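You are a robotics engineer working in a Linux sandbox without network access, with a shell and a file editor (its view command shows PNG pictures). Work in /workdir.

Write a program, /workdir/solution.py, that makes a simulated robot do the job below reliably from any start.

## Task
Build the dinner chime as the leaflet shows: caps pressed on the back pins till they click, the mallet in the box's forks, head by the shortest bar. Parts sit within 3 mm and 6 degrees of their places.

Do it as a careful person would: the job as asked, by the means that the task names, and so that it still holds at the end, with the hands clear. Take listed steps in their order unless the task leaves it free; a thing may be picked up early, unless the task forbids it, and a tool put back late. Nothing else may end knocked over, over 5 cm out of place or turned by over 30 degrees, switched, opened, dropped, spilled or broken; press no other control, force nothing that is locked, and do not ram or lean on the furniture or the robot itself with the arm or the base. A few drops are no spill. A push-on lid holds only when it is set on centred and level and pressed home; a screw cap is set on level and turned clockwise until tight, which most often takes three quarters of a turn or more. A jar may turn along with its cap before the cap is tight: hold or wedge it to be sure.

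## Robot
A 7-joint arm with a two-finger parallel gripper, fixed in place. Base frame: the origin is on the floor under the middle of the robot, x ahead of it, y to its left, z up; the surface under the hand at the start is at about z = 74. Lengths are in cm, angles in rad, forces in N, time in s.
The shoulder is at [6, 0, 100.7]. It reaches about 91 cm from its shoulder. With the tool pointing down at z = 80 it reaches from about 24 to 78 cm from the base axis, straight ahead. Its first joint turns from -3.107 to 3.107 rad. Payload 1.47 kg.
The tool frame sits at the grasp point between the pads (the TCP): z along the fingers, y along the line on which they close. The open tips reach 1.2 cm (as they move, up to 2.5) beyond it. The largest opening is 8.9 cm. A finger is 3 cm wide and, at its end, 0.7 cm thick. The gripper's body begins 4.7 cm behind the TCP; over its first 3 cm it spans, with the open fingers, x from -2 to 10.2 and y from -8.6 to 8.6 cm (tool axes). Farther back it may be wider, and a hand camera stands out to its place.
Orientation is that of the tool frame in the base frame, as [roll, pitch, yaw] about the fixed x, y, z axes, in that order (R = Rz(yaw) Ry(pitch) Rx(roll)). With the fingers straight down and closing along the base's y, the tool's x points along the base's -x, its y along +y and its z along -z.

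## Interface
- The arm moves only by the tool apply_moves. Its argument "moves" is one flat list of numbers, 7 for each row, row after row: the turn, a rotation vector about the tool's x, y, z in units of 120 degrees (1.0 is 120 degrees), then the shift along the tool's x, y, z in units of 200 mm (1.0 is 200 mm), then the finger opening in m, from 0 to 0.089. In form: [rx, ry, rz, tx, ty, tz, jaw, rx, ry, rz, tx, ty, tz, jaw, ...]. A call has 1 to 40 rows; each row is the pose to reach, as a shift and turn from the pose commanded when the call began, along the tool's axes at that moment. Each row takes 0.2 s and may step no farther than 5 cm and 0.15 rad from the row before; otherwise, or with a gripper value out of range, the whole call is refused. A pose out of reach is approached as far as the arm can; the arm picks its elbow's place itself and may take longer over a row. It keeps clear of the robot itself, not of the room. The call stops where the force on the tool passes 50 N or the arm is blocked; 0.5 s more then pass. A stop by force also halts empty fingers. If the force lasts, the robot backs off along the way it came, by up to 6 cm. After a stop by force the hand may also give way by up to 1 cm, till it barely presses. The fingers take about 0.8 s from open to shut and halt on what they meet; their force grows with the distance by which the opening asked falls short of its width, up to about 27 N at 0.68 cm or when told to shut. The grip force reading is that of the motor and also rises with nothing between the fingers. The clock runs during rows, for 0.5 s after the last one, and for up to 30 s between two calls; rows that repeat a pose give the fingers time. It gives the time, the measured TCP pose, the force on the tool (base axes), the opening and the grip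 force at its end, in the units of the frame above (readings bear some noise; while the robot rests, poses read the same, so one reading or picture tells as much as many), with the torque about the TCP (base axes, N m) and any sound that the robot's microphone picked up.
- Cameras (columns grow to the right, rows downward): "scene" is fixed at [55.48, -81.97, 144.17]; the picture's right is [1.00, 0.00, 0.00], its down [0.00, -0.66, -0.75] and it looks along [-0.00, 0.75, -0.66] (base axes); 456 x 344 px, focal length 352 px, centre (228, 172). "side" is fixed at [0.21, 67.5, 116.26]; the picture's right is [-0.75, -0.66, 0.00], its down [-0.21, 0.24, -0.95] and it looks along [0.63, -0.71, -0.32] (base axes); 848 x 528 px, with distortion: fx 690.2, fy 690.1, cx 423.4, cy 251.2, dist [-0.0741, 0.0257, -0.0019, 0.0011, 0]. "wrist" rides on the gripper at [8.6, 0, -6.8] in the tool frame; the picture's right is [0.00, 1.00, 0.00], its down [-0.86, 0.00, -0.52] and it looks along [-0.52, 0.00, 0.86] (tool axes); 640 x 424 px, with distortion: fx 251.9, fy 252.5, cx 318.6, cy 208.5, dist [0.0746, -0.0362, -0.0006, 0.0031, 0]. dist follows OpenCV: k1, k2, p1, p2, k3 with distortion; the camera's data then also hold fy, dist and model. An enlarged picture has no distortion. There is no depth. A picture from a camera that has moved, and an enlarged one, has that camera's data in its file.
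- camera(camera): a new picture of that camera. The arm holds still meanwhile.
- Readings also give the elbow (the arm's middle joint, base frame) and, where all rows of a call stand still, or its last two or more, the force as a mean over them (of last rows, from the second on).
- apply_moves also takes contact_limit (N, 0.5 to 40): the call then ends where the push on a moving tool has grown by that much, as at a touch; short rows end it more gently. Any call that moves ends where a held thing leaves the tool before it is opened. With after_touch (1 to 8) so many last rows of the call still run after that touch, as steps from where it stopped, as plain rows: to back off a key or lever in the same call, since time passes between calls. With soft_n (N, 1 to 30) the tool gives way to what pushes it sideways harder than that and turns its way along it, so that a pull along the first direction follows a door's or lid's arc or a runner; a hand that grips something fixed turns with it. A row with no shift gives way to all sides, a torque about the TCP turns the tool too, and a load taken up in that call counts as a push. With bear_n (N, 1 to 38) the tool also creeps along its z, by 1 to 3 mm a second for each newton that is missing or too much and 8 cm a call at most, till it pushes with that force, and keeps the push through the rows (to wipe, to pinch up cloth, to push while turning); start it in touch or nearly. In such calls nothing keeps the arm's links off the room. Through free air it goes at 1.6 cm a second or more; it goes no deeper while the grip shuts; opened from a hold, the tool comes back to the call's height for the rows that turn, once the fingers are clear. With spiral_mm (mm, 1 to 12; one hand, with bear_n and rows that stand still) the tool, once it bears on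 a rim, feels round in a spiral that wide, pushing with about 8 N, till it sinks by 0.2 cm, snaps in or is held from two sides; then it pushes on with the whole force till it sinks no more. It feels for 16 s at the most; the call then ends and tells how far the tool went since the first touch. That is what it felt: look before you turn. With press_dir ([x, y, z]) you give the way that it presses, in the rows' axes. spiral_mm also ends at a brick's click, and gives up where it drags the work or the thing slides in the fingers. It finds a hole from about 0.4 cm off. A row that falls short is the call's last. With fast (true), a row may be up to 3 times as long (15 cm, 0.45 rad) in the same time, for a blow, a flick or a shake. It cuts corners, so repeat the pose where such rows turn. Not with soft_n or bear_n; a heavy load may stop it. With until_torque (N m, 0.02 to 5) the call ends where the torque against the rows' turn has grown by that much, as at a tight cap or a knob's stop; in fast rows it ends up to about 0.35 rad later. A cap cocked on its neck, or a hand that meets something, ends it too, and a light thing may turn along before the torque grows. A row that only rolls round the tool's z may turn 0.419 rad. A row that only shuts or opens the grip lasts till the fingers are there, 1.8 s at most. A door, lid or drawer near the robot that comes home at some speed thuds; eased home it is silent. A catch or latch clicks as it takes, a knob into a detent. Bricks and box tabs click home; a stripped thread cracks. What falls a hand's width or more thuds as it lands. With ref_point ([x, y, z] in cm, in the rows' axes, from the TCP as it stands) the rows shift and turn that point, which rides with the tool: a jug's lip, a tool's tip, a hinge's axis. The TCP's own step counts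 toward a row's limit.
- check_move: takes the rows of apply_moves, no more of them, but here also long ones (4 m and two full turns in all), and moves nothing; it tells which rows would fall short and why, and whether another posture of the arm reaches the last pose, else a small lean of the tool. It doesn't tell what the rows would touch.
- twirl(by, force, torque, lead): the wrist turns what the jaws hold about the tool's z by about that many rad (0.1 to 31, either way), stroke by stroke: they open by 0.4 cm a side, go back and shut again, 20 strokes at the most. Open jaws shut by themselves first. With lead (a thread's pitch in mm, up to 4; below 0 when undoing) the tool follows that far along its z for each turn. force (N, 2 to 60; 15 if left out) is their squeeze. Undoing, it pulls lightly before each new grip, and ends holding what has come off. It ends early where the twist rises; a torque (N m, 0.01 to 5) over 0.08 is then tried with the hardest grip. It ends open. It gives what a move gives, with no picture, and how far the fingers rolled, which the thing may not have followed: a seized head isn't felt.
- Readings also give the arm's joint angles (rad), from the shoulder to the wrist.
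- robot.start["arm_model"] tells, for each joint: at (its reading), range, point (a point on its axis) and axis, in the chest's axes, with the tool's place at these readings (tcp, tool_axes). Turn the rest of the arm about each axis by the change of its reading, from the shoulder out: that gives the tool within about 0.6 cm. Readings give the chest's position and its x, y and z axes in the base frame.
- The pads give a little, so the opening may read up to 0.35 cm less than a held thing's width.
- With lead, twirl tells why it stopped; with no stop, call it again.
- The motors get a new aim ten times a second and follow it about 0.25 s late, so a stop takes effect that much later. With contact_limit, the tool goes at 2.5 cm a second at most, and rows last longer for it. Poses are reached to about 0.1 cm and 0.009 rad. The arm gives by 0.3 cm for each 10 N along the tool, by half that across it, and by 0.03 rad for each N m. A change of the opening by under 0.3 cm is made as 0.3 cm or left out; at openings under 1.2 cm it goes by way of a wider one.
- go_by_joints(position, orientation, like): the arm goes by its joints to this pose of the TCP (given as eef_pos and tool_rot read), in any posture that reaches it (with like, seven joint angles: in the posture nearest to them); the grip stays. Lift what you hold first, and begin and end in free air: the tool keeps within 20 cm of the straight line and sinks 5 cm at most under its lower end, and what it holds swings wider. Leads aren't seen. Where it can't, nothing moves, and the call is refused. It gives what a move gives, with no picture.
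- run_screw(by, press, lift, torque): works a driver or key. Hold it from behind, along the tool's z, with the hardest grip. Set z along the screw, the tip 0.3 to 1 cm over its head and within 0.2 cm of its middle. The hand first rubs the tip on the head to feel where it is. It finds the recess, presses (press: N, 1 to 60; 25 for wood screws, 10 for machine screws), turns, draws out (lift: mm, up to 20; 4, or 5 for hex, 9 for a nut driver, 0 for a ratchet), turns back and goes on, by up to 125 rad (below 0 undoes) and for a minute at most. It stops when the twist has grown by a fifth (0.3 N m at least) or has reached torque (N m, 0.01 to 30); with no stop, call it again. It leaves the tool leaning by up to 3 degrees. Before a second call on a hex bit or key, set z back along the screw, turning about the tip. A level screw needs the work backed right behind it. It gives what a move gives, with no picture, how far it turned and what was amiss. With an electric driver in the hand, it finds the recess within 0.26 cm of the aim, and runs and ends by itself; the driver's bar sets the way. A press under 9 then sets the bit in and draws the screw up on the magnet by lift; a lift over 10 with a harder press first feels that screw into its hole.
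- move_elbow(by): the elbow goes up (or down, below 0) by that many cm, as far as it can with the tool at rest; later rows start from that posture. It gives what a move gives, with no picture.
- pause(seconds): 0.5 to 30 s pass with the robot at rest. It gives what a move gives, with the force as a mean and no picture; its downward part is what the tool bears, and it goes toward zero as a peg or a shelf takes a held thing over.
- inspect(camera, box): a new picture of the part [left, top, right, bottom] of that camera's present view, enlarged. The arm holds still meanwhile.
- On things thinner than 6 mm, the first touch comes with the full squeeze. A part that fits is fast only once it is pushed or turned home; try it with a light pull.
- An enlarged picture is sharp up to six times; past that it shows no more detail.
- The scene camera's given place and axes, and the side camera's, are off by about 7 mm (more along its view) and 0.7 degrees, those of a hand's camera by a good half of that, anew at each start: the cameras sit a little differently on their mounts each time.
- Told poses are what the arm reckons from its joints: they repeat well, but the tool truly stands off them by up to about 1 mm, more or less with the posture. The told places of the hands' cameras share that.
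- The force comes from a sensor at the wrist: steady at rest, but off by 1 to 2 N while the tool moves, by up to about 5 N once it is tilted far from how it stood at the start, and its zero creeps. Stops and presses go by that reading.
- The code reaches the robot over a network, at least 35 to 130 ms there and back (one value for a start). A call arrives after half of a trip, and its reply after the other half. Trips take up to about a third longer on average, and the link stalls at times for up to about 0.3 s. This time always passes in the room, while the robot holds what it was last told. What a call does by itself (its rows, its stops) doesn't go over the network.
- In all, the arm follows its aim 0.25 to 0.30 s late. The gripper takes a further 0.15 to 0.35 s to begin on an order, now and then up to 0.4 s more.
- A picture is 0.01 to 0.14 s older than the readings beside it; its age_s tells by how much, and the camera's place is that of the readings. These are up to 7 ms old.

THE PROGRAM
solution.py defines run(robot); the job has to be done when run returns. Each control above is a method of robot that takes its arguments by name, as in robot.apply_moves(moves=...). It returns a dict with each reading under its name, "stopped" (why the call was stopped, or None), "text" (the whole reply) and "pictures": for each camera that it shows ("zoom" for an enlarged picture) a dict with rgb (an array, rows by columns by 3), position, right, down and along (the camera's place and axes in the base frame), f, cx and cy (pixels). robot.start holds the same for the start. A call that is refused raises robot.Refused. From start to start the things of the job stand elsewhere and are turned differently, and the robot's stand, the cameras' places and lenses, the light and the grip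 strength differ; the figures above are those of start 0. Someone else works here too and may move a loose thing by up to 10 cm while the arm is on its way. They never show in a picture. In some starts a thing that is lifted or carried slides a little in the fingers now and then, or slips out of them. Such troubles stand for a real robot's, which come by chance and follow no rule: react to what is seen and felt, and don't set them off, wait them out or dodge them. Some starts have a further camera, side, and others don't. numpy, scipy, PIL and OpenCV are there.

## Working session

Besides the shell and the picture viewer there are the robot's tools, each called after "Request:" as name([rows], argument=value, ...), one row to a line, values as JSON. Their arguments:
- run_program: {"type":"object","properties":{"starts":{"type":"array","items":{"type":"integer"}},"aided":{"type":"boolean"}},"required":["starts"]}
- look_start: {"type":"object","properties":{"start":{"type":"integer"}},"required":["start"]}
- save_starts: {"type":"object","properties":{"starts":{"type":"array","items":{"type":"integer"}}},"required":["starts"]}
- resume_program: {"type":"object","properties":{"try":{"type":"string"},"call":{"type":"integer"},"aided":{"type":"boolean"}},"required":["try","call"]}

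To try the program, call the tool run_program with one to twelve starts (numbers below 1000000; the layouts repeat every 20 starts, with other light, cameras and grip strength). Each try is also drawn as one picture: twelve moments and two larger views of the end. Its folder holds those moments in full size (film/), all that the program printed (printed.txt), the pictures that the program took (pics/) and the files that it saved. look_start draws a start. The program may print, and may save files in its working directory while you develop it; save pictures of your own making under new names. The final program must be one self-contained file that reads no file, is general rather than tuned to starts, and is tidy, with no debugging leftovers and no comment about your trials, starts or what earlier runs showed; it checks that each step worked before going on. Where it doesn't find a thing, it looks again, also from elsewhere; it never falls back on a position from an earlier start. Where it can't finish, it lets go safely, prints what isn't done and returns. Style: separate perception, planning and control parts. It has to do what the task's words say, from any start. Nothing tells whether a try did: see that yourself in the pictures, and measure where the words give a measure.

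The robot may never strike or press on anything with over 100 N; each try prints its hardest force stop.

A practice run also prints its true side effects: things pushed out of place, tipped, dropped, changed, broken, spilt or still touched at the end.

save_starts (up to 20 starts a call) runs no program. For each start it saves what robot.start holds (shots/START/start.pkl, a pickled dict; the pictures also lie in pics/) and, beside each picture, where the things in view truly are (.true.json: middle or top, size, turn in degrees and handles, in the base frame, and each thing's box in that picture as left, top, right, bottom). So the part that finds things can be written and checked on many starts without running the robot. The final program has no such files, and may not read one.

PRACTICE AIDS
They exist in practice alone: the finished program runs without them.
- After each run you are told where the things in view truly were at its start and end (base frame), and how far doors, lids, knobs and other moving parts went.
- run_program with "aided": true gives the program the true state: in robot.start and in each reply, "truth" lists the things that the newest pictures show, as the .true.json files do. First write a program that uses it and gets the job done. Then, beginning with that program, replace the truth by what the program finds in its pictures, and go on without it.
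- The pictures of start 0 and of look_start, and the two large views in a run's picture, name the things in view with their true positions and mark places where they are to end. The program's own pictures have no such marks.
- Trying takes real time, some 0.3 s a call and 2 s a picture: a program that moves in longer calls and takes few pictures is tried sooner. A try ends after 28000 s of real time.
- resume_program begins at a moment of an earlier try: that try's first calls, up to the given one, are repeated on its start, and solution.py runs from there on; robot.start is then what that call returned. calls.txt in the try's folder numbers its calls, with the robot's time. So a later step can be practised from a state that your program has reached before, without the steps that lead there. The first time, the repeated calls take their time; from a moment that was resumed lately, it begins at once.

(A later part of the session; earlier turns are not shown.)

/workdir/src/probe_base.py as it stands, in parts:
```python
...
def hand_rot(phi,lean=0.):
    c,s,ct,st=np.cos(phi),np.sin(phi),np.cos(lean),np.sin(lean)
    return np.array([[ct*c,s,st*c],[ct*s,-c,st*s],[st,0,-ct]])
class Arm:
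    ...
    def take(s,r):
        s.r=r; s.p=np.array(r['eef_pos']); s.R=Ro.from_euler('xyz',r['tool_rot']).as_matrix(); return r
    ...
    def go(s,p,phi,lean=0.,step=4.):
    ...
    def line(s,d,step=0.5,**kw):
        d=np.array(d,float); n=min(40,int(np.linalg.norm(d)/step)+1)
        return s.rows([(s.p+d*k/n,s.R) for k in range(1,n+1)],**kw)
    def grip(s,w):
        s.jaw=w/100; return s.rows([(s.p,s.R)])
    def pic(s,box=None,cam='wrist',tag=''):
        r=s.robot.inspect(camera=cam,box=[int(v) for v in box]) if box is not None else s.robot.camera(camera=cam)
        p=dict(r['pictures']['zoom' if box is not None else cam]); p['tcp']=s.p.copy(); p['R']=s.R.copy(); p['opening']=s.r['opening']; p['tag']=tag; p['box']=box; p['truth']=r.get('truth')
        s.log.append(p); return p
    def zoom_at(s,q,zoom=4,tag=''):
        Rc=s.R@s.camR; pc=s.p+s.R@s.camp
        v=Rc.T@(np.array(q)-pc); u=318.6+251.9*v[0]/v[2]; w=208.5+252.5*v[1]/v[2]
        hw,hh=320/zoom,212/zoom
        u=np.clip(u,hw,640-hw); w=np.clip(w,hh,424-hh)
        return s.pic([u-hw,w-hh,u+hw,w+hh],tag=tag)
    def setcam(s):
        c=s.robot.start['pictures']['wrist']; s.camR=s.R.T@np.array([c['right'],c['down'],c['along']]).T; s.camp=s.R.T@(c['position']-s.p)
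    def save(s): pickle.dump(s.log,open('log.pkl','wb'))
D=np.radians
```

```bash
cd /workdir; ls runs/004_start0/pics | grep png | tr '\n' ' '; cat > tools/tile.py <<'E'
import sys,cv2,numpy as np
# tile.py out cols scale files...
out,cols,sc=sys.argv[1],int(sys.argv[2]),float(sys.argv[3])
ims=[cv2.imread(f) for f in sys.argv[4:]]
h,w=int(ims[0].shape[0]*sc),int(ims[0].shape[1]*sc)
ims=[cv2.resize(i,(w,h),interpolation=cv2.INTER_AREA) for i in ims]
for i,f in zip(ims,sys.argv[4:]): cv2.putText(i,f.split('/')[-1][:-4],(3,14),0,0.45,(0,255,255),1)
while len(ims)%cols: ims.append(np.zeros_like(ims[0]))
cv2.imwrite(out,np.vstack([np.hstack(ims[i:i+cols]) for i in range(0,len(ims),cols)]))
E
cd runs/004_start0/pics; F=$(ls *.png | sed -n '5,10p'); python3 /workdir/tools/tile.py /workdir/viz/a.png 2 1 $F
cd /workdir; cat > /tmp/run.py <<'E'
def run(robot):
    a=Arm(robot); a.setcam(); t0=time.time()
    a.go([60,-20,103],D(150),D(-10))
    a.go([70,-24,98],D(155),D(-20))
    a.pic(tag='leaf')
    a.zoom_at([88,-30,80],3,tag='leafz')
    a.zoom_at([88,-19,80],3,tag='leafz')
    a.go([60,-20,103],D(150),D(-10))
    a.go([50,-10,100],D(0),D(0))
    a.go([40,-10,80],D(0),D(0))
    for w in (8.9,6,4.2,3,1.8,0):
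        a.go([40,-10,78],D(0),D(0))
        r=a.grip(w); a.pic(tag='fing')
        r=a.line([0,0,-4],step=0.1,contact_limit=3)
        print(w,r['opening'],r['eef_pos'],r['wrist_force'],r['stopped'])
        r=a.take(robot.pause(seconds=0.5)); print(r['eef_pos'],r['wrist_force'])
    a.go([40,-10,85],D(0),D(0))
    print(r['text']); print(time.time()-t0)
    a.save()
E
cat src/probe_base.py /tmp/run.py > solution.py
```

```text
000_scene.png 000_side.png 000_wrist.png 004_wrist.png 006_wrist.png 007_zoom.png 008_zoom.png 009_zoom.png 010_zoom.png 012_wrist.png 013_zoom.png 014_zoom.png 015_zoom.png 016_zoom.png 019_wrist.png 020_zoom.png 021_zoom.png 022_zoom.png 023_zoom.png 027_wrist.png 028_zoom.png 029_zoom.png 030_zoom.png 031_zoom.png 036_wrist.png 037_zoom.png 038_zoom.png 039_zoom.png 040_zoom.png 044_wrist.png 045_zoom.png 046_zoom.png 047_zoom.png 048_zoom.png 052_wrist.png 053_zoom.png 054_zoom.png 055_zoom.png 056_zoom.png 
```

View /workdir/viz/a.png

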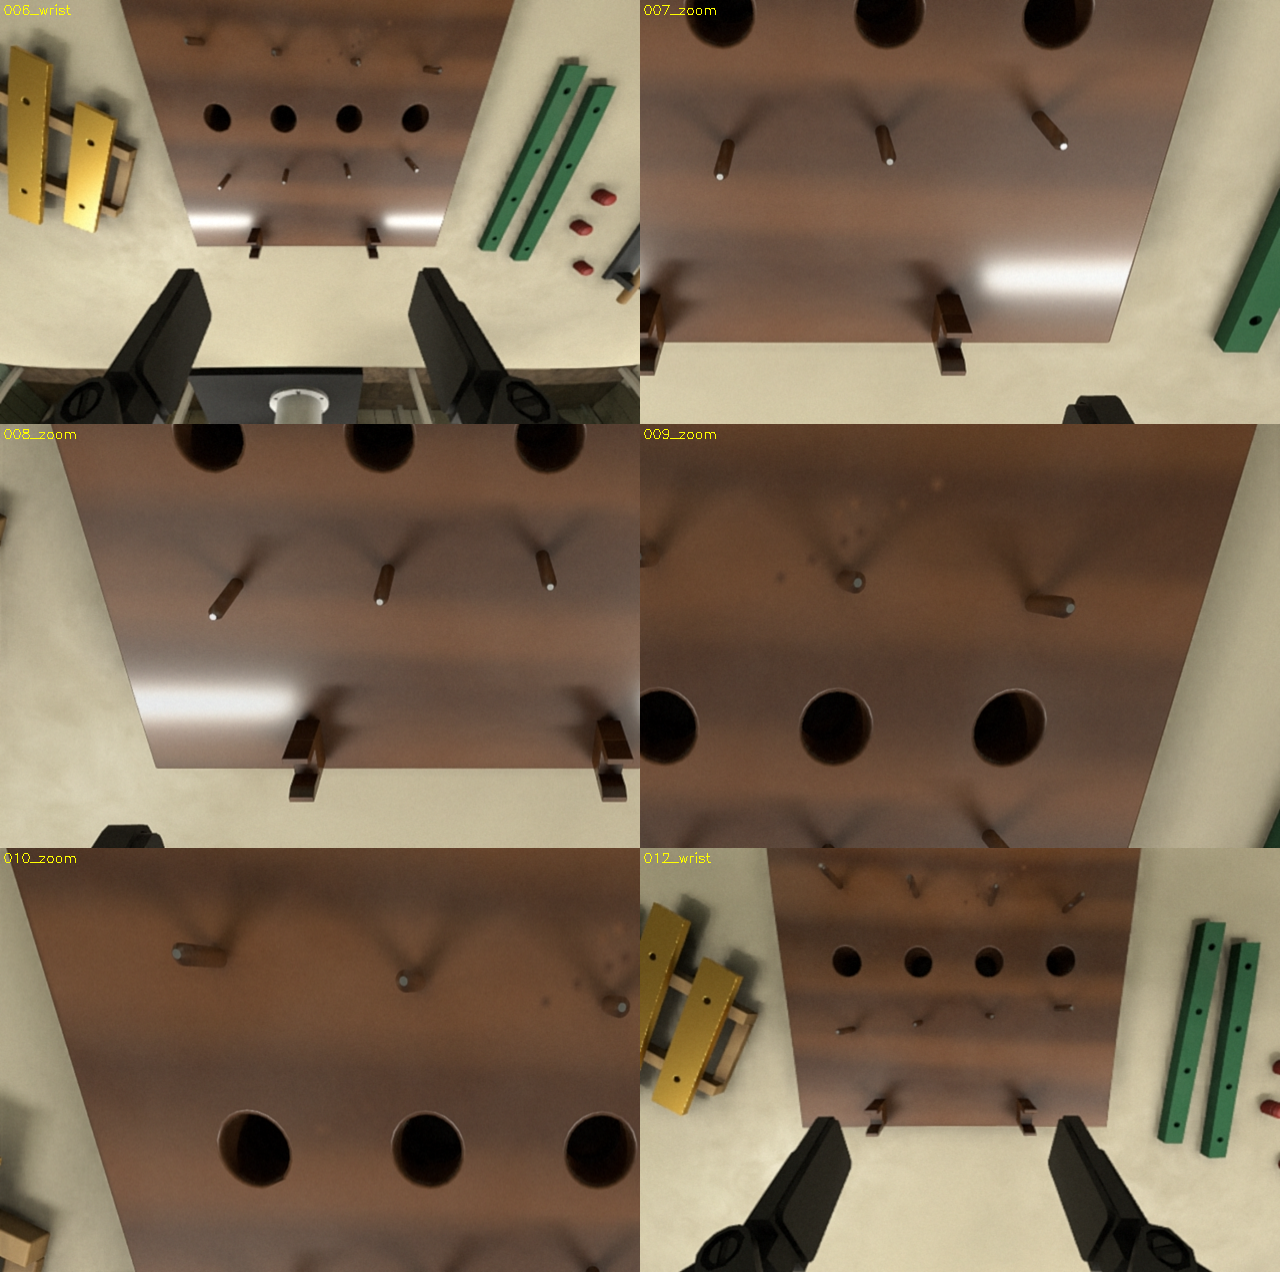

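Request:
run_program(starts=[0], aided=true)

```text
start 0: the program ran to its end; ended at 70 s after 42 calls; force stops 0; side effects: none; picture: runs/005_start0/film.png
truly, at the start (base frame, cm): sound box middle [64.3, -3.7, 77.5], turned -90.0 degrees; cushion strip middle [58.9, -26.3, 74.5], turned -1.0 degrees; cushion strip middle [57.3, -30.5, 74.5], turned 2.0 degrees; longest chime bar middle [62.1, 25.1, 75.7], turned -120.0 degrees; long chime bar middle [67.8, 34.8, 75.7], turned -120.0 degrees; short chime bar middle [59.3, 20.3, 75.7], turned -120.0 degrees; shortest chime bar middle [64.9, 29.9, 75.7], turned -120.0 degrees; mallet middle [50.5, -45.8, 76.5], turned 1.0 degrees; pin cap middle [45.4, -39.8, 74.8], turned -58.0 degrees; pin cap middle [52.0, -36.1, 74.8], turned -107.0 degrees; pin cap middle [56.2, -36.5, 74.8], turned -64.0 degrees; pin cap middle [73.5, -44.1, 74.8], turned 99.0 degrees; mallet holder middle [50.2, -45.9, 75.6], turned 1.0 degrees
truly, at the end (base frame, cm): sound box middle [64.3, -3.7, 77.5], turned -90.0 degrees; cushion strip middle [58.9, -26.3, 74.5], turned -1.0 degrees; cushion strip middle [57.3, -30.5, 74.5], turned 2.0 degrees; longest chime bar middle [62.1, 25.1, 75.7], turned -120.0 degrees; long chime bar middle [67.8, 34.8, 75.7], turned -120.0 degrees; short chime bar middle [59.3, 20.3, 75.7], turned -120.0 degrees; shortest chime bar middle [64.9, 29.9, 75.7], turned -120.0 degrees; mallet middle [50.5, -45.8, 76.5], turned 1.0 degrees; pin cap middle [45.4, -39.8, 74.8], turned -58.0 degrees; pin cap middle [52.0, -36.1, 74.8], turned -107.0 degrees; pin cap middle [56.2, -36.5, 74.8], turned -64.0 degrees; pin cap middle [73.5, -44.1, 74.8], turned 99.0 degrees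; mallet holder middle [50.2, -45.9, 75.6], turned 1.0 degrees
h as was asked; the commanded pose now lies on the row's line, as far along as the tool got
[40.04, -10.01, 75.25] [0.6, -0.3, 0.0]
go [ 40. -10.  78.] 0 0 err [-0.05  0.05 -0.04] [ 0.21  0.   -0.  ] [-0.496, 0.014, 0.211, 2.67, -0.016, 0.456, -0.272] None 32.9
6 6.0 [40.01, -9.97, 76.13] [0.2, -0.6, 0.9] stopped in row 22: the force on the tool changed by as much as was asked; the commanded pose now lies on the row's line, as far along as the tool got
[40.01, -9.97, 76.13] [0.2, -0.5, 0.7]
go [ 40. -10.  78.] 0 0 err [-0.01  0.01 -0.04] [-0.32 -0.11  0.11] [-0.496, 0.016, 0.208, 2.667, 0.003, 0.459, -0.293] None 41.0
4.2 4.19 [40.0, -10.0, 76.4] [0.1, -0.4, 0.5] stopped in row 18: the force on the tool changed by as much as was asked; the commanded pose now lies on the row's line, as far along as the tool got
[40.01, -9.99, 76.4] [0.0, -0.3, 0.3]
go [ 40. -10.  78.] 0 0 err [-0.09  0.02  0.  ] [ 0.21  0.   -0.  ] [-0.489, 0.012, 0.202, 2.67, -0.012, 0.457, -0.274] None 48.4
3 3.01 [39.98, -10.01, 76.5] [0.2, -0.5, 0.2] stopped in row 17: the force on the tool changed by as much as was asked; the commanded pose now lies on the row's line, as far along as the tool got
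[39.96, -10.01, 76.5] [0.0, -0.5, -0.1]
go [ 40. -10.  78.] 0 0 err [ 0.    0.04 -0.03] [ 0.21  0.   -0.  ] [-0.487, 0.014, 0.201, 2.669, -0.014, 0.457, -0.272] None 55.5
1.8 1.79 [39.99, -9.99, 76.54] [0.3, -0.6, 0.1] stopped in row 16: the force on the tool changed by as much as was asked; the commanded pose now lies on the row's line, as far along as the tool got
[39.99, -9.99, 76.54] [0.1, -0.6, -0.1]
go [ 40. -10.  78.] 0 0 err [ 0.05  0.01 -0.01] [ 0.03 -0.06  0.11] [-0.485, 0.016, 0.197, 2.667, -0.003, 0.457, -0.284] None 62.4
0 0.0 [39.99, -10.01, 76.44] [0.5, -0.4, 0.2] stopped in row 17: the force on the tool changed by as much as was asked; the commanded pose now lies on the row's line, as far along as the tool got
[39.99, -10.01, 76.44] [0.5, -0.3, 0.1]
go [ 40. -10.  85.] 0 0 err [0.02 0.05 0.  ] [ 0.09  0.11 -0.4 ] [-0.468, -0.194, 0.187, 2.618, 0.052, 0.717, -0.318] None 70.1
time_s: 68.9
eef_pos: [39.99, -10.01, 76.44]
tool_rot: [3.141, -0.001, 0.002]
wrist_force: [0.5, -0.3, 0.1]
mean force: [0.49, -0.35, -0.01]
ft_torque: [0.04, 0.08, 0.0]
opening: 0.0
grasp_force: 21.5
joint angles: [-0.483, 0.07, 0.19, 2.67, -0.031, 0.401, -0.267]
elbow: [12.8, -2.5, 129.59]
chest position: [0.02, 0.0, 100.7]
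chest axes: [[1.0, 0.0, 0.0], [0.0, 1.0, 0.0], [0.0, 0.0, 1.0]]
86.63012433052063
```

```bash
cd /workdir; head -12 runs/005_start0/printed.txt | cut -c1-200; ls runs/005_start0 runs/005_start0/pics | grep -v json | tr '\n' ' '; cd runs/005_start0/pics; python3 /workdir/tools/tile.py /workdir/viz/a.png 2 1 $(ls *zoom.png)
```

```text
go [ 60. -20. 103.] 150 -10 err [-0.07 -0.05 -0.02] [-0.31  0.03  0.06] [-0.705, 0.211, 0.405, 1.665, -0.138, 1.117, -2.883] None 11.0
go [ 70. -24.  98.] 155 -20 err [-0.02  0.06  0.07] [ 0.31 -0.12 -0.18] [-0.641, 0.504, 0.374, 1.471, -0.269, 0.862, -2.902] None 13.2
go [ 60. -20. 103.] 150 -10 err [ 0.04 -0.03 -0.1 ] [-0.07  0.26  0.11] [-0.7, 0.208, 0.398, 1.672, -0.131, 1.103, -2.887] None 14.7
go [ 50. -10. 100.] 0 0 err [ 0.02 -0.04  0.04] [ 0.21  0.   -0.11] [-0.501, -0.084, 0.271, 2.033, 0.019, 1.187, -0.237] None 21.1
go [ 40. -10.  80.] 0 0 err [-0.02 -0.02  0.03] [ 0.21  0.   -0.  ] [-0.501, -0.054, 0.22, 2.66, 0.017, 0.534, -0.297] None 23.0
go [ 40. -10.  78.] 0 0 err [ 0.08  0.05 -0.03] [-0.32  0.11  0.11] [-0.503, 0.019, 0.215, 2.662, 0.002, 0.464, -0.29] None 23.8
8.9 8.88 [40.03, -10.01, 75.25] [0.4, -0.2, 0.3] stopped in row 29: the force on the tool changed by as much as was asked; the commanded pose now lies on the row's line, as far along as the tool got
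[40.04, -10.01, 75.25] [0.6, -0.3, 0.0]
go [ 40. -10.  78.] 0 0 err [-0.05  0.05 -0.04] [ 0.21  0.   -0.  ] [-0.496, 0.014, 0.211, 2.67, -0.016, 0.456, -0.272] None 32.9
6 6.0 [40.01, -9.97, 76.13] [0.2, -0.6, 0.9] stopped in row 22: the force on the tool changed by as much as was asked; the commanded pose now lies on the row's line, as far along as the tool got
[40.01, -9.97, 76.13] [0.2, -0.5, 0.7]
go [ 40. -10.  78.] 0 0 err [-0.01  0.01 -0.04] [-0.32 -0.11  0.11] [-0.496, 0.016, 0.208, 2.667, 0.003, 0.459, -0.293] None 41.0
runs/005_start0: calls.txt film film.png log.pkl pics printed.txt solution.py  runs/005_start0/pics: 000_scene.png 000_side.png 000_wrist.png 006_wrist.png 007_zoom.png 008_zoom.png 017_wrist.png 023_wrist.png 029_wrist.png 035_wrist.png 041_wrist.png 047_wrist.png 
```

View /workdir/viz/a.png

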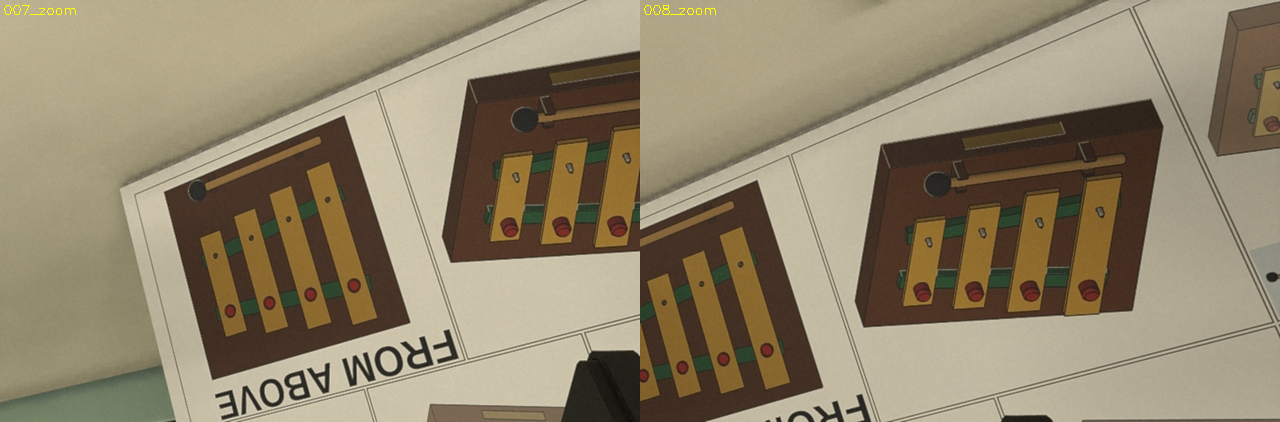

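```bash
cd /workdir; cat > /tmp/leaf.py <<'E'
import cv2,numpy as np
im=cv2.imread('runs/005_start0/pics/007_zoom.png')
g=im.astype(np.float32).mean(2)
c0=np.array([[409,322],[213,379],[165,191],[344,116]],float) # back-left, back-right, front-right, front-left
from scipy.ndimage import map_coordinates as mc
L=[]
cen=c0.mean(0)
for i in range(4):
    a,b=c0[i],c0[(i+1)%4]; d=(b-a)/np.linalg.norm(b-a); n=np.array([d[1],-d[0]]); 
    if n@(a-cen)<0:n=-n
    P=[]
    for t in np.linspace(.1,.9,30):
        q=a+(b-a)*t; s=np.linspace(-4,4,81); v=mc(g,[q[1]+s*n[1],q[0]+s*n[0]],order=1)
        m=(v[0]+v[-1])/2; k=np.argmax(v>m); P.append(q+s[k]*n)
    P=np.array(P); vx,vy,x,y=cv2.fitLine(P.astype(np.float32),cv2.DIST_HUBER,0,.01,.01).ravel()
    L.append(np.cross([x,y,1],[x+vx,y+vy,1]))
C=np.array([np.cross(L[i-1],L[i]) for i in range(4)]); C=C[:,:2]/C[:,2:]; print(C)
S=30
dst=np.array([[-13.5,12.5],[13.5,12.5],[13.5,-12.5],[-13.5,-12.5]])*[S,-S]+[15*S,14*S]
H=cv2.getPerspectiveTransform(C.astype(np.float32),dst.astype(np.float32))
o=cv2.warpPerspective(im,H,(30*S,28*S),flags=cv2.INTER_CUBIC)
o=cv2.convertScaleAbs(o,alpha=1.8)
f=o.astype(float)
red=((f[...,2]-f[...,1])>90).astype(np.uint8); n,l,s,c=cv2.connectedComponentsWithStats(red)
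for i in range(1,n):
    if s[i,4]>200: print('cap',((c[i]-[15*S,14*S])/[S,-S]).round(2))
for y in np.arange(-9,-11.6,-.25):
    row=o[int(14*S-y*S)].astype(int); sh=np.where((row[:,2]>170)&(row[:,2]-row[:,0]>60))[0]; hd=np.where((row[:,2]<75)&(abs(row[:,2]-row[:,0])<18))[0]
    sh=sh[(sh>60)&(sh<840)]; hd=hd[(hd>450)&(hd<840)]
    print(y,(sh[[0,-1]]/S-15).round(2) if len(sh) else None,(hd[[0,-1]]/S-15).round(2) if len(hd) else None)
for x in range(-12,13,2): cv2.line(o,((15+x)*S,27*S-5),((15+x)*S,28*S),(255,0,0),1)
cv2.imwrite('viz/a.png',o)
E
python3 /tmp/leaf.py
```

```text
[[410.23862233 322.5445354 ]
 [211.66747835 379.72328802]
 [163.43681311 191.369442  ]
 [343.94414933 114.71023078]]
cap [-8.36  6.71]
cap [-2.78  6.16]
cap [2.81 5.61]
cap [8.39 5.07]
-9.0 None None
-9.25 None None
-9.5 None None
-9.75 None None
-10.0 None None
-10.25 None None
-10.5 [-9.63  7.13] None
-10.75 [-9.73  7.17] None
-11.0 [-9.73  7.17] None
-11.25 [-9.7   7.17] None
-11.5 None None
```

View /workdir/viz/a.png

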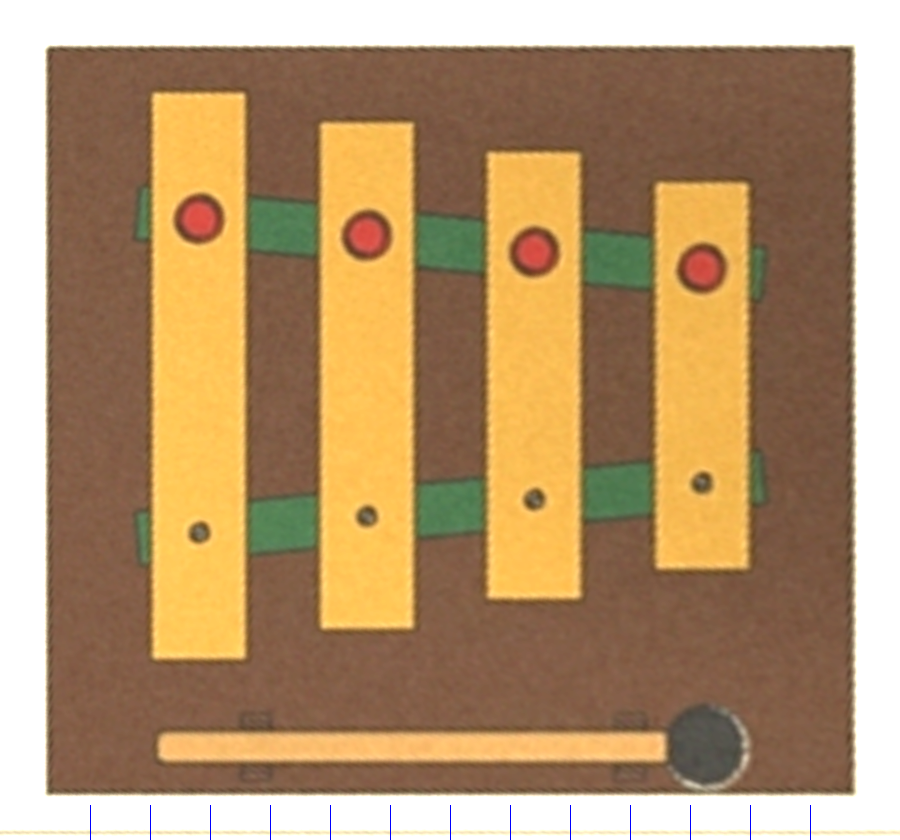

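```bash
cd /workdir; cat > /tmp/run.py <<'E'
def run(robot):
    a=Arm(robot); a.setcam(); t0=time.time()
    import io,contextlib
    T={}
    def note(p):
        for t in (p['truth'] or []): T[(t['name'],round(t['centre'][0]/3),round(t['centre'][1]/3))]=t
    def polar(az,r,z): return [6+r*np.cos(D(az)),r*np.sin(D(az)),z]
    az0=np.degrees(np.arctan2(a.p[1],a.p[0]-6))
    with contextlib.redirect_stdout(io.StringIO()):
        for az in ((-60,-20,20) if az0<-20 else (20,-20,-60)):
            a.go(polar(az,52,112),D(az),D(31)); note(a.pic(tag='survey'))
        get=lambda n:[t for t in T.values() if t['name']==n]
        B=np.array(get('sound box')[0]['centre']); B[2]=78; az=np.degrees(np.arctan2(B[1],B[0]-6))
        for rel,lean,dist in ((-80,10,26),(0,22,27),(80,0,26)):
            R=hand_rot(D(az+rel),D(lean)); Rc=R@a.camR
            d=Rc@np.array([0,-0.2,1.]); d/=np.linalg.norm(d)
            a.go(B-d*dist-R@a.camp,D(az+rel),D(lean)); a.pic(tag='box')
        for name,w,off in (('longest chime bar',4.2,90),('cushion strip',2.8,0),('pin cap',3,None),('mallet',3,0)):
            t=min(get(name),key=lambda t:np.hypot(t['centre'][0]-6,t['centre'][1])); c=np.array(t['centre']); az=np.arctan2(c[1],c[0]-6)
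            phi=az if off is None else D(t['yaw']+off)
            if np.cos(phi-az)<0: phi+=np.pi
            lean=D(np.clip((np.hypot(c[0]-6,c[1])-66)*2.5,0,45))
            a.jaw=w/100
            a.go(np.array([c[0],c[1],86])-hand_rot(phi,lean)[:,2]*2.2,phi,lean); a.pic(tag=name)
    print([(t['centre'],t['size'],t['yaw'],t['tilt']) for t in get('leaflet')],a.camp.round(2),a.camR[:,2].round(3),round(time.time()-t0))
    a.save()
E
cat src/probe_base.py /tmp/run.py > solution.py
```

```text
(no output)
```

Request:
run_program(starts=[22,28,31,37], aided=true)

```text
start 22: the program ran to its end; ended at 36 s after 22 calls; force stops 0; side effects: none; picture: runs/006_start22/film.png
truly, at the start (base frame, cm): sound box middle [52.3, -40.3, 77.5], turned -144.0 degrees; cushion strip middle [41.8, -71.9, 74.5], turned -135.0 degrees; cushion strip middle [33.3, -57.7, 74.5], turned -47.0 degrees; longest chime bar middle [71.2, -20.4, 75.7], turned -141.0 degrees; long chime bar middle [79.9, -13.3, 75.7], turned -141.0 degrees; short chime bar middle [66.9, -23.9, 75.7], turned -141.0 degrees; shortest chime bar middle [75.5, -16.8, 75.7], turned -141.0 degrees; mallet middle [27.7, -67.0, 76.5], turned -55.0 degrees; pin cap middle [24.1, -33.1, 74.8], turned -16.0 degrees; pin cap middle [28.7, -37.0, 74.8], turned -161.0 degrees; pin cap middle [34.5, -65.6, 74.8], turned 96.0 degrees; pin cap middle [42.1, -57.5, 74.8], turned 74.0 degrees
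truly, at the end (base frame, cm): sound box middle [52.3, -40.3, 77.5], turned -144.0 degrees; cushion strip middle [41.8, -71.9, 74.5], turned -135.0 degrees; cushion strip middle [33.3, -57.7, 74.5], turned -47.0 degrees; longest chime bar middle [71.2, -20.4, 75.7], turned -141.0 degrees; long chime bar middle [79.9, -13.3, 75.7], turned -141.0 degrees; short chime bar middle [66.9, -23.9, 75.7], turned -141.0 degrees; shortest chime bar middle [75.5, -16.8, 75.7], turned -141.0 degrees; mallet middle [27.7, -67.0, 76.5], turned -55.0 degrees; pin cap middle [24.1, -33.1, 74.8], turned -16.0 degrees; pin cap middle [28.7, -37.0, 74.8], turned -161.0 degrees; pin cap middle [34.5, -65.6, 74.8], turned 96.0 degrees; pin cap middle [42.1, -57.5, 74.8], turned 74.0 degrees; mallet holder middle [27.5, -66.7, 75.6], turned -55.0 degrees; leaflet middle [69.1, -66.2, 87.3], turned -126.0 degrees
[] [ 8.65  0.09 -6.77] [-0.516 -0.001  0.856] 46

start 28: the program ran to its end; ended at 33 s after 21 calls; force stops 0; side effects: none; picture: runs/006_start28/film.png
truly, at the start (base frame, cm): sound box middle [52.1, -45.2, 77.5], turned -118.0 degrees; cushion strip middle [41.9, -67.3, 74.5], turned -43.0 degrees; cushion strip middle [20.1, -35.7, 74.5], turned 120.0 degrees; longest chime bar middle [65.9, -17.7, 75.7], turned -115.0 degrees; long chime bar middle [70.7, -7.6, 75.7], turned -115.0 degrees; short chime bar middle [63.5, -22.8, 75.7], turned -115.0 degrees; shortest chime bar middle [68.3, -12.7, 75.7], turned -115.0 degrees; mallet middle [22.0, -64.3, 76.5], turned -38.0 degrees; pin cap middle [32.2, -52.8, 74.8], turned -145.0 degrees; pin cap middle [25.4, -53.8, 74.8], turned -132.0 degrees; pin cap middle [29.5, -63.3, 74.8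], turned -135.0 degrees; pin cap middle [34.1, -65.7, 74.8], turned -137.0 degrees; bar rest middle [67.1, -15.2, 74.7], turned -115.0 degrees
truly, at the end (base frame, cm): sound box middle [52.1, -45.2, 77.5], turned -118.0 degrees; cushion strip middle [41.9, -67.3, 74.5], turned -43.0 degrees; cushion strip middle [20.1, -35.7, 74.5], turned 120.0 degrees; longest chime bar middle [65.9, -17.7, 75.7], turned -115.0 degrees; long chime bar middle [70.7, -7.6, 75.7], turned -115.0 degrees; short chime bar middle [63.5, -22.8, 75.7], turned -115.0 degrees; shortest chime bar middle [68.3, -12.7, 75.7], turned -115.0 degrees; mallet middle [22.0, -64.3, 76.5], turned -38.0 degrees; pin cap middle [32.2, -52.8, 74.8], turned -145.0 degrees; pin cap middle [25.4, -53.8, 74.8], turned -132.0 degrees; pin cap middle [29.5, -63.3, 74.8], turned -135.0 degrees; pin cap middle [34.1, -65.7, 74.8], turned -137.0 degrees; mallet holder middle [21.8, -64.1, 75.6], turned -38.0 degrees
[] [ 8.64  0.08 -6.77] [-0.516 -0.     0.857] 43

start 31: the program ran to its end; ended at 33 s after 21 calls; force stops 0; side effects: none; picture: runs/006_start31/film.png
truly, at the start (base frame, cm): sound box middle [59.9, -6.3, 77.5], turned -169.0 degrees; cushion strip middle [60.9, -25.3, 74.5], turned -5.0 degrees; cushion strip middle [70.0, -31.7, 74.5], turned -2.0 degrees; longest chime bar middle [52.9, 22.1, 75.7], turned -78.0 degrees; long chime bar middle [50.6, 33.1, 75.7], turned -78.0 degrees; short chime bar middle [54.1, 16.6, 75.7], turned -78.0 degrees; shortest chime bar middle [51.7, 27.6, 75.7], turned -78.0 degrees; mallet middle [50.6, -45.2, 76.5], turned 3.0 degrees; pin cap middle [43.7, -29.0, 74.8], turned 43.0 degrees; pin cap middle [55.4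, -32.8, 74.8], turned -57.0 degrees; pin cap middle [58.2, -38.0, 74.8], turned -91.0 degrees; pin cap middle [76.0, -38.3, 74.8], turned -104.0 degrees; bar rest middle [52.3, 24.8, 74.7], turned -78.0 degrees
truly, at the end (base frame, cm): sound box middle [59.9, -6.3, 77.5], turned -169.0 degrees; cushion strip middle [60.9, -25.3, 74.5], turned -5.0 degrees; cushion strip middle [70.0, -31.7, 74.5], turned -2.0 degrees; longest chime bar middle [52.9, 22.1, 75.7], turned -78.0 degrees; long chime bar middle [50.6, 33.1, 75.7], turned -78.0 degrees; short chime bar middle [54.1, 16.6, 75.7], turned -78.0 degrees; shortest chime bar middle [51.7, 27.6, 75.7], turned -78.0 degrees; mallet middle [50.6, -45.2, 76.5], turned 3.0 degrees; pin cap middle [43.7, -29.0, 74.8], turned 43.0 degrees; pin cap middle [55.4, -32.8, 74.8], turned -57.0 degrees; pin cap middle [58.2, -38.0, 74.8], turned -91.0 degrees; pin cap middle [76.0, -38.3, 74.8], turned -104.0 degrees; mallet holder middle [50.4, -45.2, 75.6], turned 3.0 degrees
[] [ 8.72 -0.04 -6.77] [-0.519  0.003  0.855] 44

start 37: the program ran to its end; ended at 33 s after 21 calls; force stops 0; side effects: none; picture: runs/006_start37/film.png
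truly, at the start (base frame, cm): sound box middle [65.9, -3.7, 77.5], turned 94.0 degrees; cushion strip middle [61.0, -21.2, 74.5], turned 3.0 degrees; cushion strip middle [65.6, -26.4, 74.5], turned 7.0 degrees; longest chime bar middle [47.3, 24.3, 75.7], turned -123.0 degrees; long chime bar middle [53.5, 33.7, 75.7], turned -123.0 degrees; short chime bar middle [44.3, 19.6, 75.7], turned -123.0 degrees; shortest chime bar middle [50.4, 29.0, 75.7], turned -123.0 degrees; mallet middle [60.7, -42.2, 76.5], turned -33.0 degrees; pin cap middle [52.3, -32.1, 74.8], turned 74.0 degrees; pin cap middle [68.0, -32.1, 74.8], turned -84.0 degrees; pin cap middle [64.5, -33.3, 74.8], turned -88.0 degrees; pin cap middle [78.0, -31.3, 74.8], turned 126.0 degrees; mallet holder middle [60.4, -42.1, 75.6], turned -33.0 degrees
truly, at the end (base frame, cm): sound box middle [65.9, -3.7, 77.5], turned 94.0 degrees; cushion strip middle [61.0, -21.2, 74.5], turned 3.0 degrees; cushion strip middle [65.6, -26.4, 74.5], turned 7.0 degrees; longest chime bar middle [47.3, 24.3, 75.7], turned -123.0 degrees; long chime bar middle [53.5, 33.7, 75.7], turned -123.0 degrees; short chime bar middle [44.3, 19.6, 75.7], turned -123.0 degrees; shortest chime bar middle [50.4, 29.0, 75.7], turned -123.0 degrees; mallet middle [60.7, -42.2, 76.5], turned -33.0 degrees; pin cap middle [52.3, -32.1, 74.8], turned 74.0 degrees; pin cap middle [68.0, -32.1, 74.8], turned -84.0 degrees; pin cap middle [64.5, -33.3, 74.8], turned -88.0 degrees; pin cap middle [78.0, -31.3, 74.8], turned 126.0 degrees; mallet holder middle [60.4, -42.1, 75.6], turned -33.0 degrees
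[] [ 8.73 -0.05 -6.77] [-0.519 -0.001  0.855] 44
```

Request:
run_program(starts=[21,23,24,26,32,33,34,35], aided=true)

```text
start 21: the program ran to its end; ended at 35 s after 21 calls; force stops 0; side effects: none; picture: runs/007_start21/film.png
truly, at the start (base frame, cm): sound box middle [65.8, -4.9, 77.5], turned -85.0 degrees; cushion strip middle [40.4, -21.3, 74.5], turned -28.0 degrees; cushion strip middle [68.4, -25.7, 74.5], turned -15.0 degrees; longest chime bar middle [70.1, 24.4, 75.7], turned -84.0 degrees; long chime bar middle [68.8, 35.5, 75.7], turned -84.0 degrees; short chime bar middle [70.7, 18.8, 75.7], turned -84.0 degrees; shortest chime bar middle [69.5, 29.9, 75.7], turned -84.0 degrees; mallet middle [69.2, -45.4, 76.5], turned -27.0 degrees; pin cap middle [40.0, -29.7, 74.8], turned -94.0 degrees; pin cap middle [53.9, -29.6, 74.8], turned 92.0 degrees; pin cap middle [56.4, -34.7, 74.8], turned -73.0 degrees; pin cap middle [76.3, -36.0, 74.8], turned -83.0 degrees; bar rest middle [69.8, 27.1, 74.7], turned -84.0 degrees
truly, at the end (base frame, cm): sound box middle [65.8, -4.9, 77.5], turned -85.0 degrees; cushion strip middle [40.4, -21.3, 74.5], turned -28.0 degrees; cushion strip middle [68.4, -25.7, 74.5], turned -15.0 degrees; longest chime bar middle [70.1, 24.4, 75.7], turned -84.0 degrees; long chime bar middle [68.8, 35.5, 75.7], turned -84.0 degrees; short chime bar middle [70.7, 18.8, 75.7], turned -84.0 degrees; shortest chime bar middle [69.5, 29.9, 75.7], turned -84.0 degrees; mallet middle [69.2, -45.4, 76.5], turned -27.0 degrees; pin cap middle [40.0, -29.7, 74.8], turned -94.0 degrees; pin cap middle [53.9, -29.6, 74.8], turned 92.0 degrees; pin cap middle [56.4, -34.7, 74.8], turned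 -73.0 degrees; pin cap middle [76.3, -36.0, 74.8], turned -83.0 degrees; mallet holder middle [69.0, -45.2, 75.6], turned -27.0 degrees
[] [ 8.63  0.04 -6.79] [-0.517  0.     0.856] 53

start 23: the program ran to its end; ended at 38 s after 21 calls; force stops 0; side effects: none; picture: runs/007_start23/film.png
truly, at the start (base frame, cm): sound box middle [64.6, -6.7, 77.5], turned 17.0 degrees; cushion strip middle [37.3, -19.3, 74.5], turned -110.0 degrees; cushion strip middle [55.9, -31.5, 74.5], turned 5.0 degrees; longest chime bar middle [54.1, 22.1, 75.7], turned -101.0 degrees; long chime bar middle [56.4, 33.1, 75.7], turned -101.0 degrees; short chime bar middle [53.0, 16.6, 75.7], turned -101.0 degrees; shortest chime bar middle [55.2, 27.6, 75.7], turned -101.0 degrees; mallet middle [58.8, -45.0, 76.5], turned -7.0 degrees; pin cap middle [49.6, -37.3, 74.8], turned -81.0 degrees; pin cap middle [57.2, -39.4, 74.8], turned -91.0 degrees; pin cap middle [69.5, -31.0, 74.8], turned -20.0 degrees; pin cap middle [57.0, -26.5, 74.8], turned -168.0 degrees; bar rest middle [54.7, 24.9, 74.7], turned -101.0 degrees
truly, at the end (base frame, cm): sound box middle [64.6, -6.7, 77.5], turned 17.0 degrees; cushion strip middle [37.3, -19.3, 74.5], turned -110.0 degrees; cushion strip middle [55.9, -31.5, 74.5], turned 5.0 degrees; longest chime bar middle [54.1, 22.1, 75.7], turned -101.0 degrees; long chime bar middle [56.4, 33.1, 75.7], turned -101.0 degrees; short chime bar middle [53.0, 16.6, 75.7], turned -101.0 degrees; shortest chime bar middle [55.2, 27.6, 75.7], turned -101.0 degrees; mallet middle [58.8, -45.0, 76.5], turned -7.0 degrees; pin cap middle [49.6, -37.3, 74.8], turned -81.0 degrees; pin cap middle [57.2, -39.4, 74.8],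 turned -91.0 degrees; pin cap middle [69.5, -31.0, 74.8], turned -20.0 degrees; pin cap middle [57.0, -26.5, 74.8], turned -168.0 degrees; mallet holder middle [58.5, -44.9, 75.6], turned -7.0 degrees
[] [ 8.68  0.02 -6.78] [-0.518  0.003  0.855] 52

start 24: the program ran to its end; ended at 37 s after 22 calls; force stops 0; side effects: none; picture: runs/007_start24/film.png
truly, at the start (base frame, cm): sound box middle [52.9, -46.8, 77.5], turned -138.0 degrees; cushion strip middle [34.5, -64.4, 74.5], turned 130.0 degrees; cushion strip middle [24.8, -31.6, 74.5], turned -118.0 degrees; longest chime bar middle [63.0, -17.0, 75.7], turned -142.0 degrees; long chime bar middle [71.8, -10.1, 75.7], turned -142.0 degrees; short chime bar middle [58.6, -20.5, 75.7], turned -142.0 degrees; shortest chime bar middle [67.4, -13.6, 75.7], turned -142.0 degrees; mallet middle [26.0, -79.5, 76.5], turned -84.0 degrees; pin cap middle [13.3, -62.6, 74.8], turned 78.0 degrees; pin cap middle [29.0, -50.5, 74.8], turned 0.0 degrees; pin cap middle [21.1, -55.5, 74.8], turned -26.0 degrees; pin cap middle [40.9, -77.7, 74.8], turned -156.0 degrees
truly, at the end (base frame, cm): sound box middle [52.9, -46.8, 77.5], turned -138.0 degrees; cushion strip middle [34.5, -64.4, 74.5], turned 130.0 degrees; cushion strip middle [24.8, -31.6, 74.5], turned -118.0 degrees; longest chime bar middle [63.0, -17.0, 75.7], turned -142.0 degrees; long chime bar middle [71.8, -10.1, 75.7], turned -142.0 degrees; short chime bar middle [58.6, -20.5, 75.7], turned -142.0 degrees; shortest chime bar middle [67.4, -13.6, 75.7], turned -142.0 degrees; mallet middle [26.0, -79.5, 76.5], turned -84.0 degrees; pin cap middle [13.3, -62.6, 74.8], turned 78.0 degrees; pin cap middle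 [29.0, -50.5, 74.8], turned 0.0 degrees; pin cap middle [21.1, -55.5, 74.8], turned -26.0 degrees; pin cap middle [40.9, -77.7, 74.8], turned -156.0 degrees; mallet holder middle [26.0, -79.2, 75.6], turned -84.0 degrees; leaflet middle [68.8, -67.7, 87.3], turned -130.0 degrees
[] [ 8.68  0.08 -6.77] [-0.518  0.001  0.856] 50

start 26: the program ran to its end; ended at 34 s after 21 calls; force stops 0; side effects: none; picture: runs/007_start26/film.png
truly, at the start (base frame, cm): sound box middle [61.7, -8.9, 77.5], turned -88.0 degrees; cushion strip middle [61.6, -25.2, 74.5], turned 0.0 degrees; cushion strip middle [51.3, -30.5, 74.5], turned -7.0 degrees; longest chime bar middle [54.6, 18.7, 75.7], turned -123.0 degrees; long chime bar middle [60.7, 28.0, 75.7], turned -123.0 degrees; short chime bar middle [51.5, 14.0, 75.7], turned -123.0 degrees; shortest chime bar middle [57.7, 23.3, 75.7], turned -123.0 degrees; mallet middle [67.7, -47.5, 76.5], turned -16.0 degrees; pin cap middle [56.1, -41.0, 74.8], turned -108.0 degrees; pin cap middle [57.6, -37.1, 74.8], turned -30.0 degrees; pin cap middle [71.5, -30.7, 74.8], turned -94.0 degrees; pin cap middle [81.0, -26.5, 74.8], turned -87.0 degrees; bar rest middle [56.1, 21.0, 74.7], turned -123.0 degrees
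truly, at the end (base frame, cm): sound box middle [61.7, -8.9, 77.5], turned -88.0 degrees; cushion strip middle [61.6, -25.2, 74.5], turned 0.0 degrees; cushion strip middle [51.3, -30.5, 74.5], turned -7.0 degrees; longest chime bar middle [54.6, 18.7, 75.7], turned -123.0 degrees; long chime bar middle [60.7, 28.0, 75.7], turned -123.0 degrees; short chime bar middle [51.5, 14.0, 75.7], turned -123.0 degrees; shortest chime bar middle [57.7, 23.3, 75.7], turned -123.0 degrees; mallet middle [67.7, -47.5, 76.5], turned -16.0 degrees; pin cap middle [56.1, -41.0, 74.8], turned -108.0 degrees; pin cap middle [57.6, -37.1, 74.8], turned -30.0 degrees; pin cap middle [71.5, -30.7, 74.8], turned -94.0 degrees; pin cap middle [81.0, -26.5, 74.8], turned -87.0 degrees; mallet holder middle [67.4, -47.4, 75.6], turned -16.0 degrees
[] [ 8.72 -0.03 -6.8 ] [-0.516  0.001  0.857] 49

start 32: the program ran to its end; ended at 37 s after 21 calls; force stops 0; side effects: none; picture: runs/007_start32/film.png
truly, at the start (base frame, cm): sound box middle [61.8, -11.2, 77.5], turned -106.0 degrees; cushion strip middle [61.1, -30.7, 74.5], turned 177.0 degrees; cushion strip middle [72.2, -53.7, 74.5], turned 179.0 degrees; longest chime bar middle [60.4, 20.3, 75.7], turned -121.0 degrees; long chime bar middle [66.1, 30.0, 75.7], turned -121.0 degrees; short chime bar middle [57.5, 15.5, 75.7], turned -121.0 degrees; shortest chime bar middle [63.2, 25.1, 75.7], turned -121.0 degrees; mallet middle [61.5, -45.5, 76.5], turned 4.0 degrees; pin cap middle [38.0, -32.4, 74.8], turned -111.0 degrees; pin cap middle [52.1, -37.1, 74.8], turned -173.0 degrees; pin cap middle [64.8, -38.4, 74.8], turned -65.0 degrees; pin cap middle [81.6, -28.5, 74.8], turned -58.0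 degrees; bar rest middle [61.8, 22.7, 74.7], turned -121.0 degrees
truly, at the end (base frame, cm): sound box middle [61.8, -11.2, 77.5], turned -106.0 degrees; cushion strip middle [61.1, -30.7, 74.5], turned 177.0 degrees; cushion strip middle [72.2, -53.7, 74.5], turned 179.0 degrees; longest chime bar middle [60.4, 20.3, 75.7], turned -121.0 degrees; long chime bar middle [66.1, 30.0, 75.7], turned -121.0 degrees; short chime bar middle [57.5, 15.5, 75.7], turned -121.0 degrees; shortest chime bar middle [63.2, 25.1, 75.7], turned -121.0 degrees; mallet middle [61.5, -45.5, 76.5], turned 4.0 degrees; pin cap middle [38.0, -32.4, 74.8], turned -111.0 degrees; pin cap middle [52.1, -37.1, 74.8], turned -173.0 degrees; pin cap middle [64.8, -38.4, 74.8], turned -65.0 degrees; pin cap middle [81.6, -28.5, 74.8], turned -58.0 degrees; mallet holder middle [61.2, -45.5, 75.6], turned 4.0 degrees
[] [ 8.65  0.06 -6.76] [-0.518 -0.     0.856] 55

start 33: the program ran to its end; ended at 37 s after 21 calls; force stops 0; side effects: none; picture: runs/007_start33/film.png
truly, at the start (base frame, cm): sound box middle [68.0, -5.7, 77.5], turned -84.0 degrees; cushion strip middle [57.7, -26.6, 74.5], turned -6.0 degrees; cushion strip middle [59.0, -31.9, 74.5], turned 178.0 degrees; longest chime bar middle [61.2, 22.1, 75.7], turned -83.0 degrees; long chime bar middle [59.9, 33.3, 75.7], turned -83.0 degrees; short chime bar middle [61.8, 16.6, 75.7], turned -83.0 degrees; shortest chime bar middle [60.5, 27.7, 75.7], turned -83.0 degrees; mallet middle [59.8, -42.5, 76.5], turned -2.0 degrees; pin cap middle [42.5, -36.3, 74.8], turned -80.0 degrees; pin cap middle [53.5, -37.3, 74.8], turned -51.0 degrees; pin cap middle [77.7, -32.8, 74.8], turned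 -114.0 degrees; pin cap middle [85.6, -32.0, 74.8], turned 58.0 degrees
truly, at the end (base frame, cm): sound box middle [68.0, -5.7, 77.5], turned -84.0 degrees; cushion strip middle [57.7, -26.6, 74.5], turned -6.0 degrees; cushion strip middle [59.0, -31.9, 74.5], turned 178.0 degrees; longest chime bar middle [61.2, 22.1, 75.7], turned -83.0 degrees; long chime bar middle [59.9, 33.3, 75.7], turned -83.0 degrees; short chime bar middle [61.8, 16.6, 75.7], turned -83.0 degrees; shortest chime bar middle [60.5, 27.7, 75.7], turned -83.0 degrees; mallet middle [59.8, -42.5, 76.5], turned -2.0 degrees; pin cap middle [42.5, -36.3, 74.8], turned -80.0 degrees; pin cap middle [53.5, -37.3, 74.8], turned -51.0 degrees; pin cap middle [77.7, -32.8, 74.8], turned -114.0 degrees; pin cap middle [85.6, -32.0, 74.8], turned 58.0 degrees; mallet holder middle [59.5, -42.5, 75.6], turned -2.0 degrees
[] [ 8.62  0.11 -6.81] [-0.517  0.     0.856] 56

start 34: the program ran to its end; ended at 38 s after 22 calls; force stops 0; side effects: none; picture: runs/007_start34/film.png
truly, at the start (base frame, cm): sound box middle [54.2, -46.0, 77.5], turned -136.0 degrees; cushion strip middle [37.2, -29.9, 74.5], turned -123.0 degrees; cushion strip middle [28.1, -53.1, 74.5], turned -17.0 degrees; longest chime bar middle [68.9, -22.0, 75.7], turned -124.0 degrees; long chime bar middle [75.1, -12.6, 75.7], turned -124.0 degrees; short chime bar middle [65.8, -26.6, 75.7], turned -124.0 degrees; shortest chime bar middle [72.0, -17.3, 75.7], turned -124.0 degrees; mallet middle [17.2, -70.3, 76.5], turned -30.0 degrees; pin cap middle [24.2, -61.5, 74.8], turned -124.0 degrees; pin cap middle [37.7, -62.8, 74.8], turned -163.0 degrees; pin cap middle [26.8, -65.0,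 74.8], turned -105.0 degrees; pin cap middle [40.9, -71.7, 74.8], turned -103.0 degrees
truly, at the end (base frame, cm): sound box middle [54.2, -46.0, 77.5], turned -136.0 degrees; cushion strip middle [37.2, -29.9, 74.5], turned -123.0 degrees; cushion strip middle [28.1, -53.1, 74.5], turned -17.0 degrees; longest chime bar middle [68.9, -22.0, 75.7], turned -124.0 degrees; long chime bar middle [75.1, -12.6, 75.7], turned -124.0 degrees; short chime bar middle [65.8, -26.6, 75.7], turned -124.0 degrees; shortest chime bar middle [72.0, -17.3, 75.7], turned -124.0 degrees; mallet middle [17.2, -70.3, 76.5], turned -30.0 degrees; pin cap middle [24.2, -61.5, 74.8], turned -124.0 degrees; pin cap middle [37.7, -62.8, 74.8], turned -163.0 degrees; pin cap middle [26.8, -65.0, 74.8], turned -105.0 degrees; pin cap middle [40.9, -71.7, 74.8], turned -103.0 degrees; mallet holder middle [16.9, -70.2, 75.6], turned -30.0 degrees
[] [ 8.73 -0.03 -6.79] [-0.519 -0.001  0.855] 53

start 35: the program ran to its end; ended at 35 s after 22 calls; force stops 0; side effects: none; picture: runs/007_start35/film.png
truly, at the start (base frame, cm): sound box middle [60.7, -11.3, 77.5], turned -90.0 degrees; cushion strip middle [57.8, -29.2, 74.5], turned 1.0 degrees; cushion strip middle [41.7, -47.4, 74.5], turned -93.0 degrees; longest chime bar middle [60.9, 14.0, 75.7], turned -69.0 degrees; long chime bar middle [56.8, 24.4, 75.7], turned -69.0 degrees; short chime bar middle [62.9, 8.8, 75.7], turned -69.0 degrees; shortest chime bar middle [58.8, 19.2, 75.7], turned -69.0 degrees; mallet middle [66.1, -53.8, 76.5], turned 17.0 degrees; pin cap middle [53.9, -35.5, 74.8], turned 136.0 degrees; pin cap middle [58.3, -43.3, 74.8], turned -116.0 degrees; pin cap middle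 [68.3, -35.9, 74.8], turned 128.0 degrees; pin cap middle [60.4, -37.3, 74.8], turned -84.0 degrees
truly, at the end (base frame, cm): sound box middle [60.7, -11.3, 77.5], turned -90.0 degrees; cushion strip middle [57.8, -29.2, 74.5], turned 1.0 degrees; cushion strip middle [41.7, -47.4, 74.5], turned -93.0 degrees; longest chime bar middle [60.9, 14.0, 75.7], turned -69.0 degrees; long chime bar middle [56.8, 24.4, 75.7], turned -69.0 degrees; short chime bar middle [62.9, 8.8, 75.7], turned -69.0 degrees; shortest chime bar middle [58.8, 19.2, 75.7], turned -69.0 degrees; mallet middle [66.1, -53.8, 76.5], turned 17.0 degrees; pin cap middle [53.9, -35.5, 74.8], turned 136.0 degrees; pin cap middle [58.3, -43.3, 74.8], turned -116.0 degrees; pin cap middle [68.3, -35.9, 74.8], turned 128.0 degrees; pin cap middle [60.4, -37.3, 74.8], turned -84.0 degrees; mallet holder middle [65.8, -53.8, 75.6], turned 17.0 degrees
[] [ 8.6  -0.06 -6.78] [-0.517  0.001  0.856] 54
```

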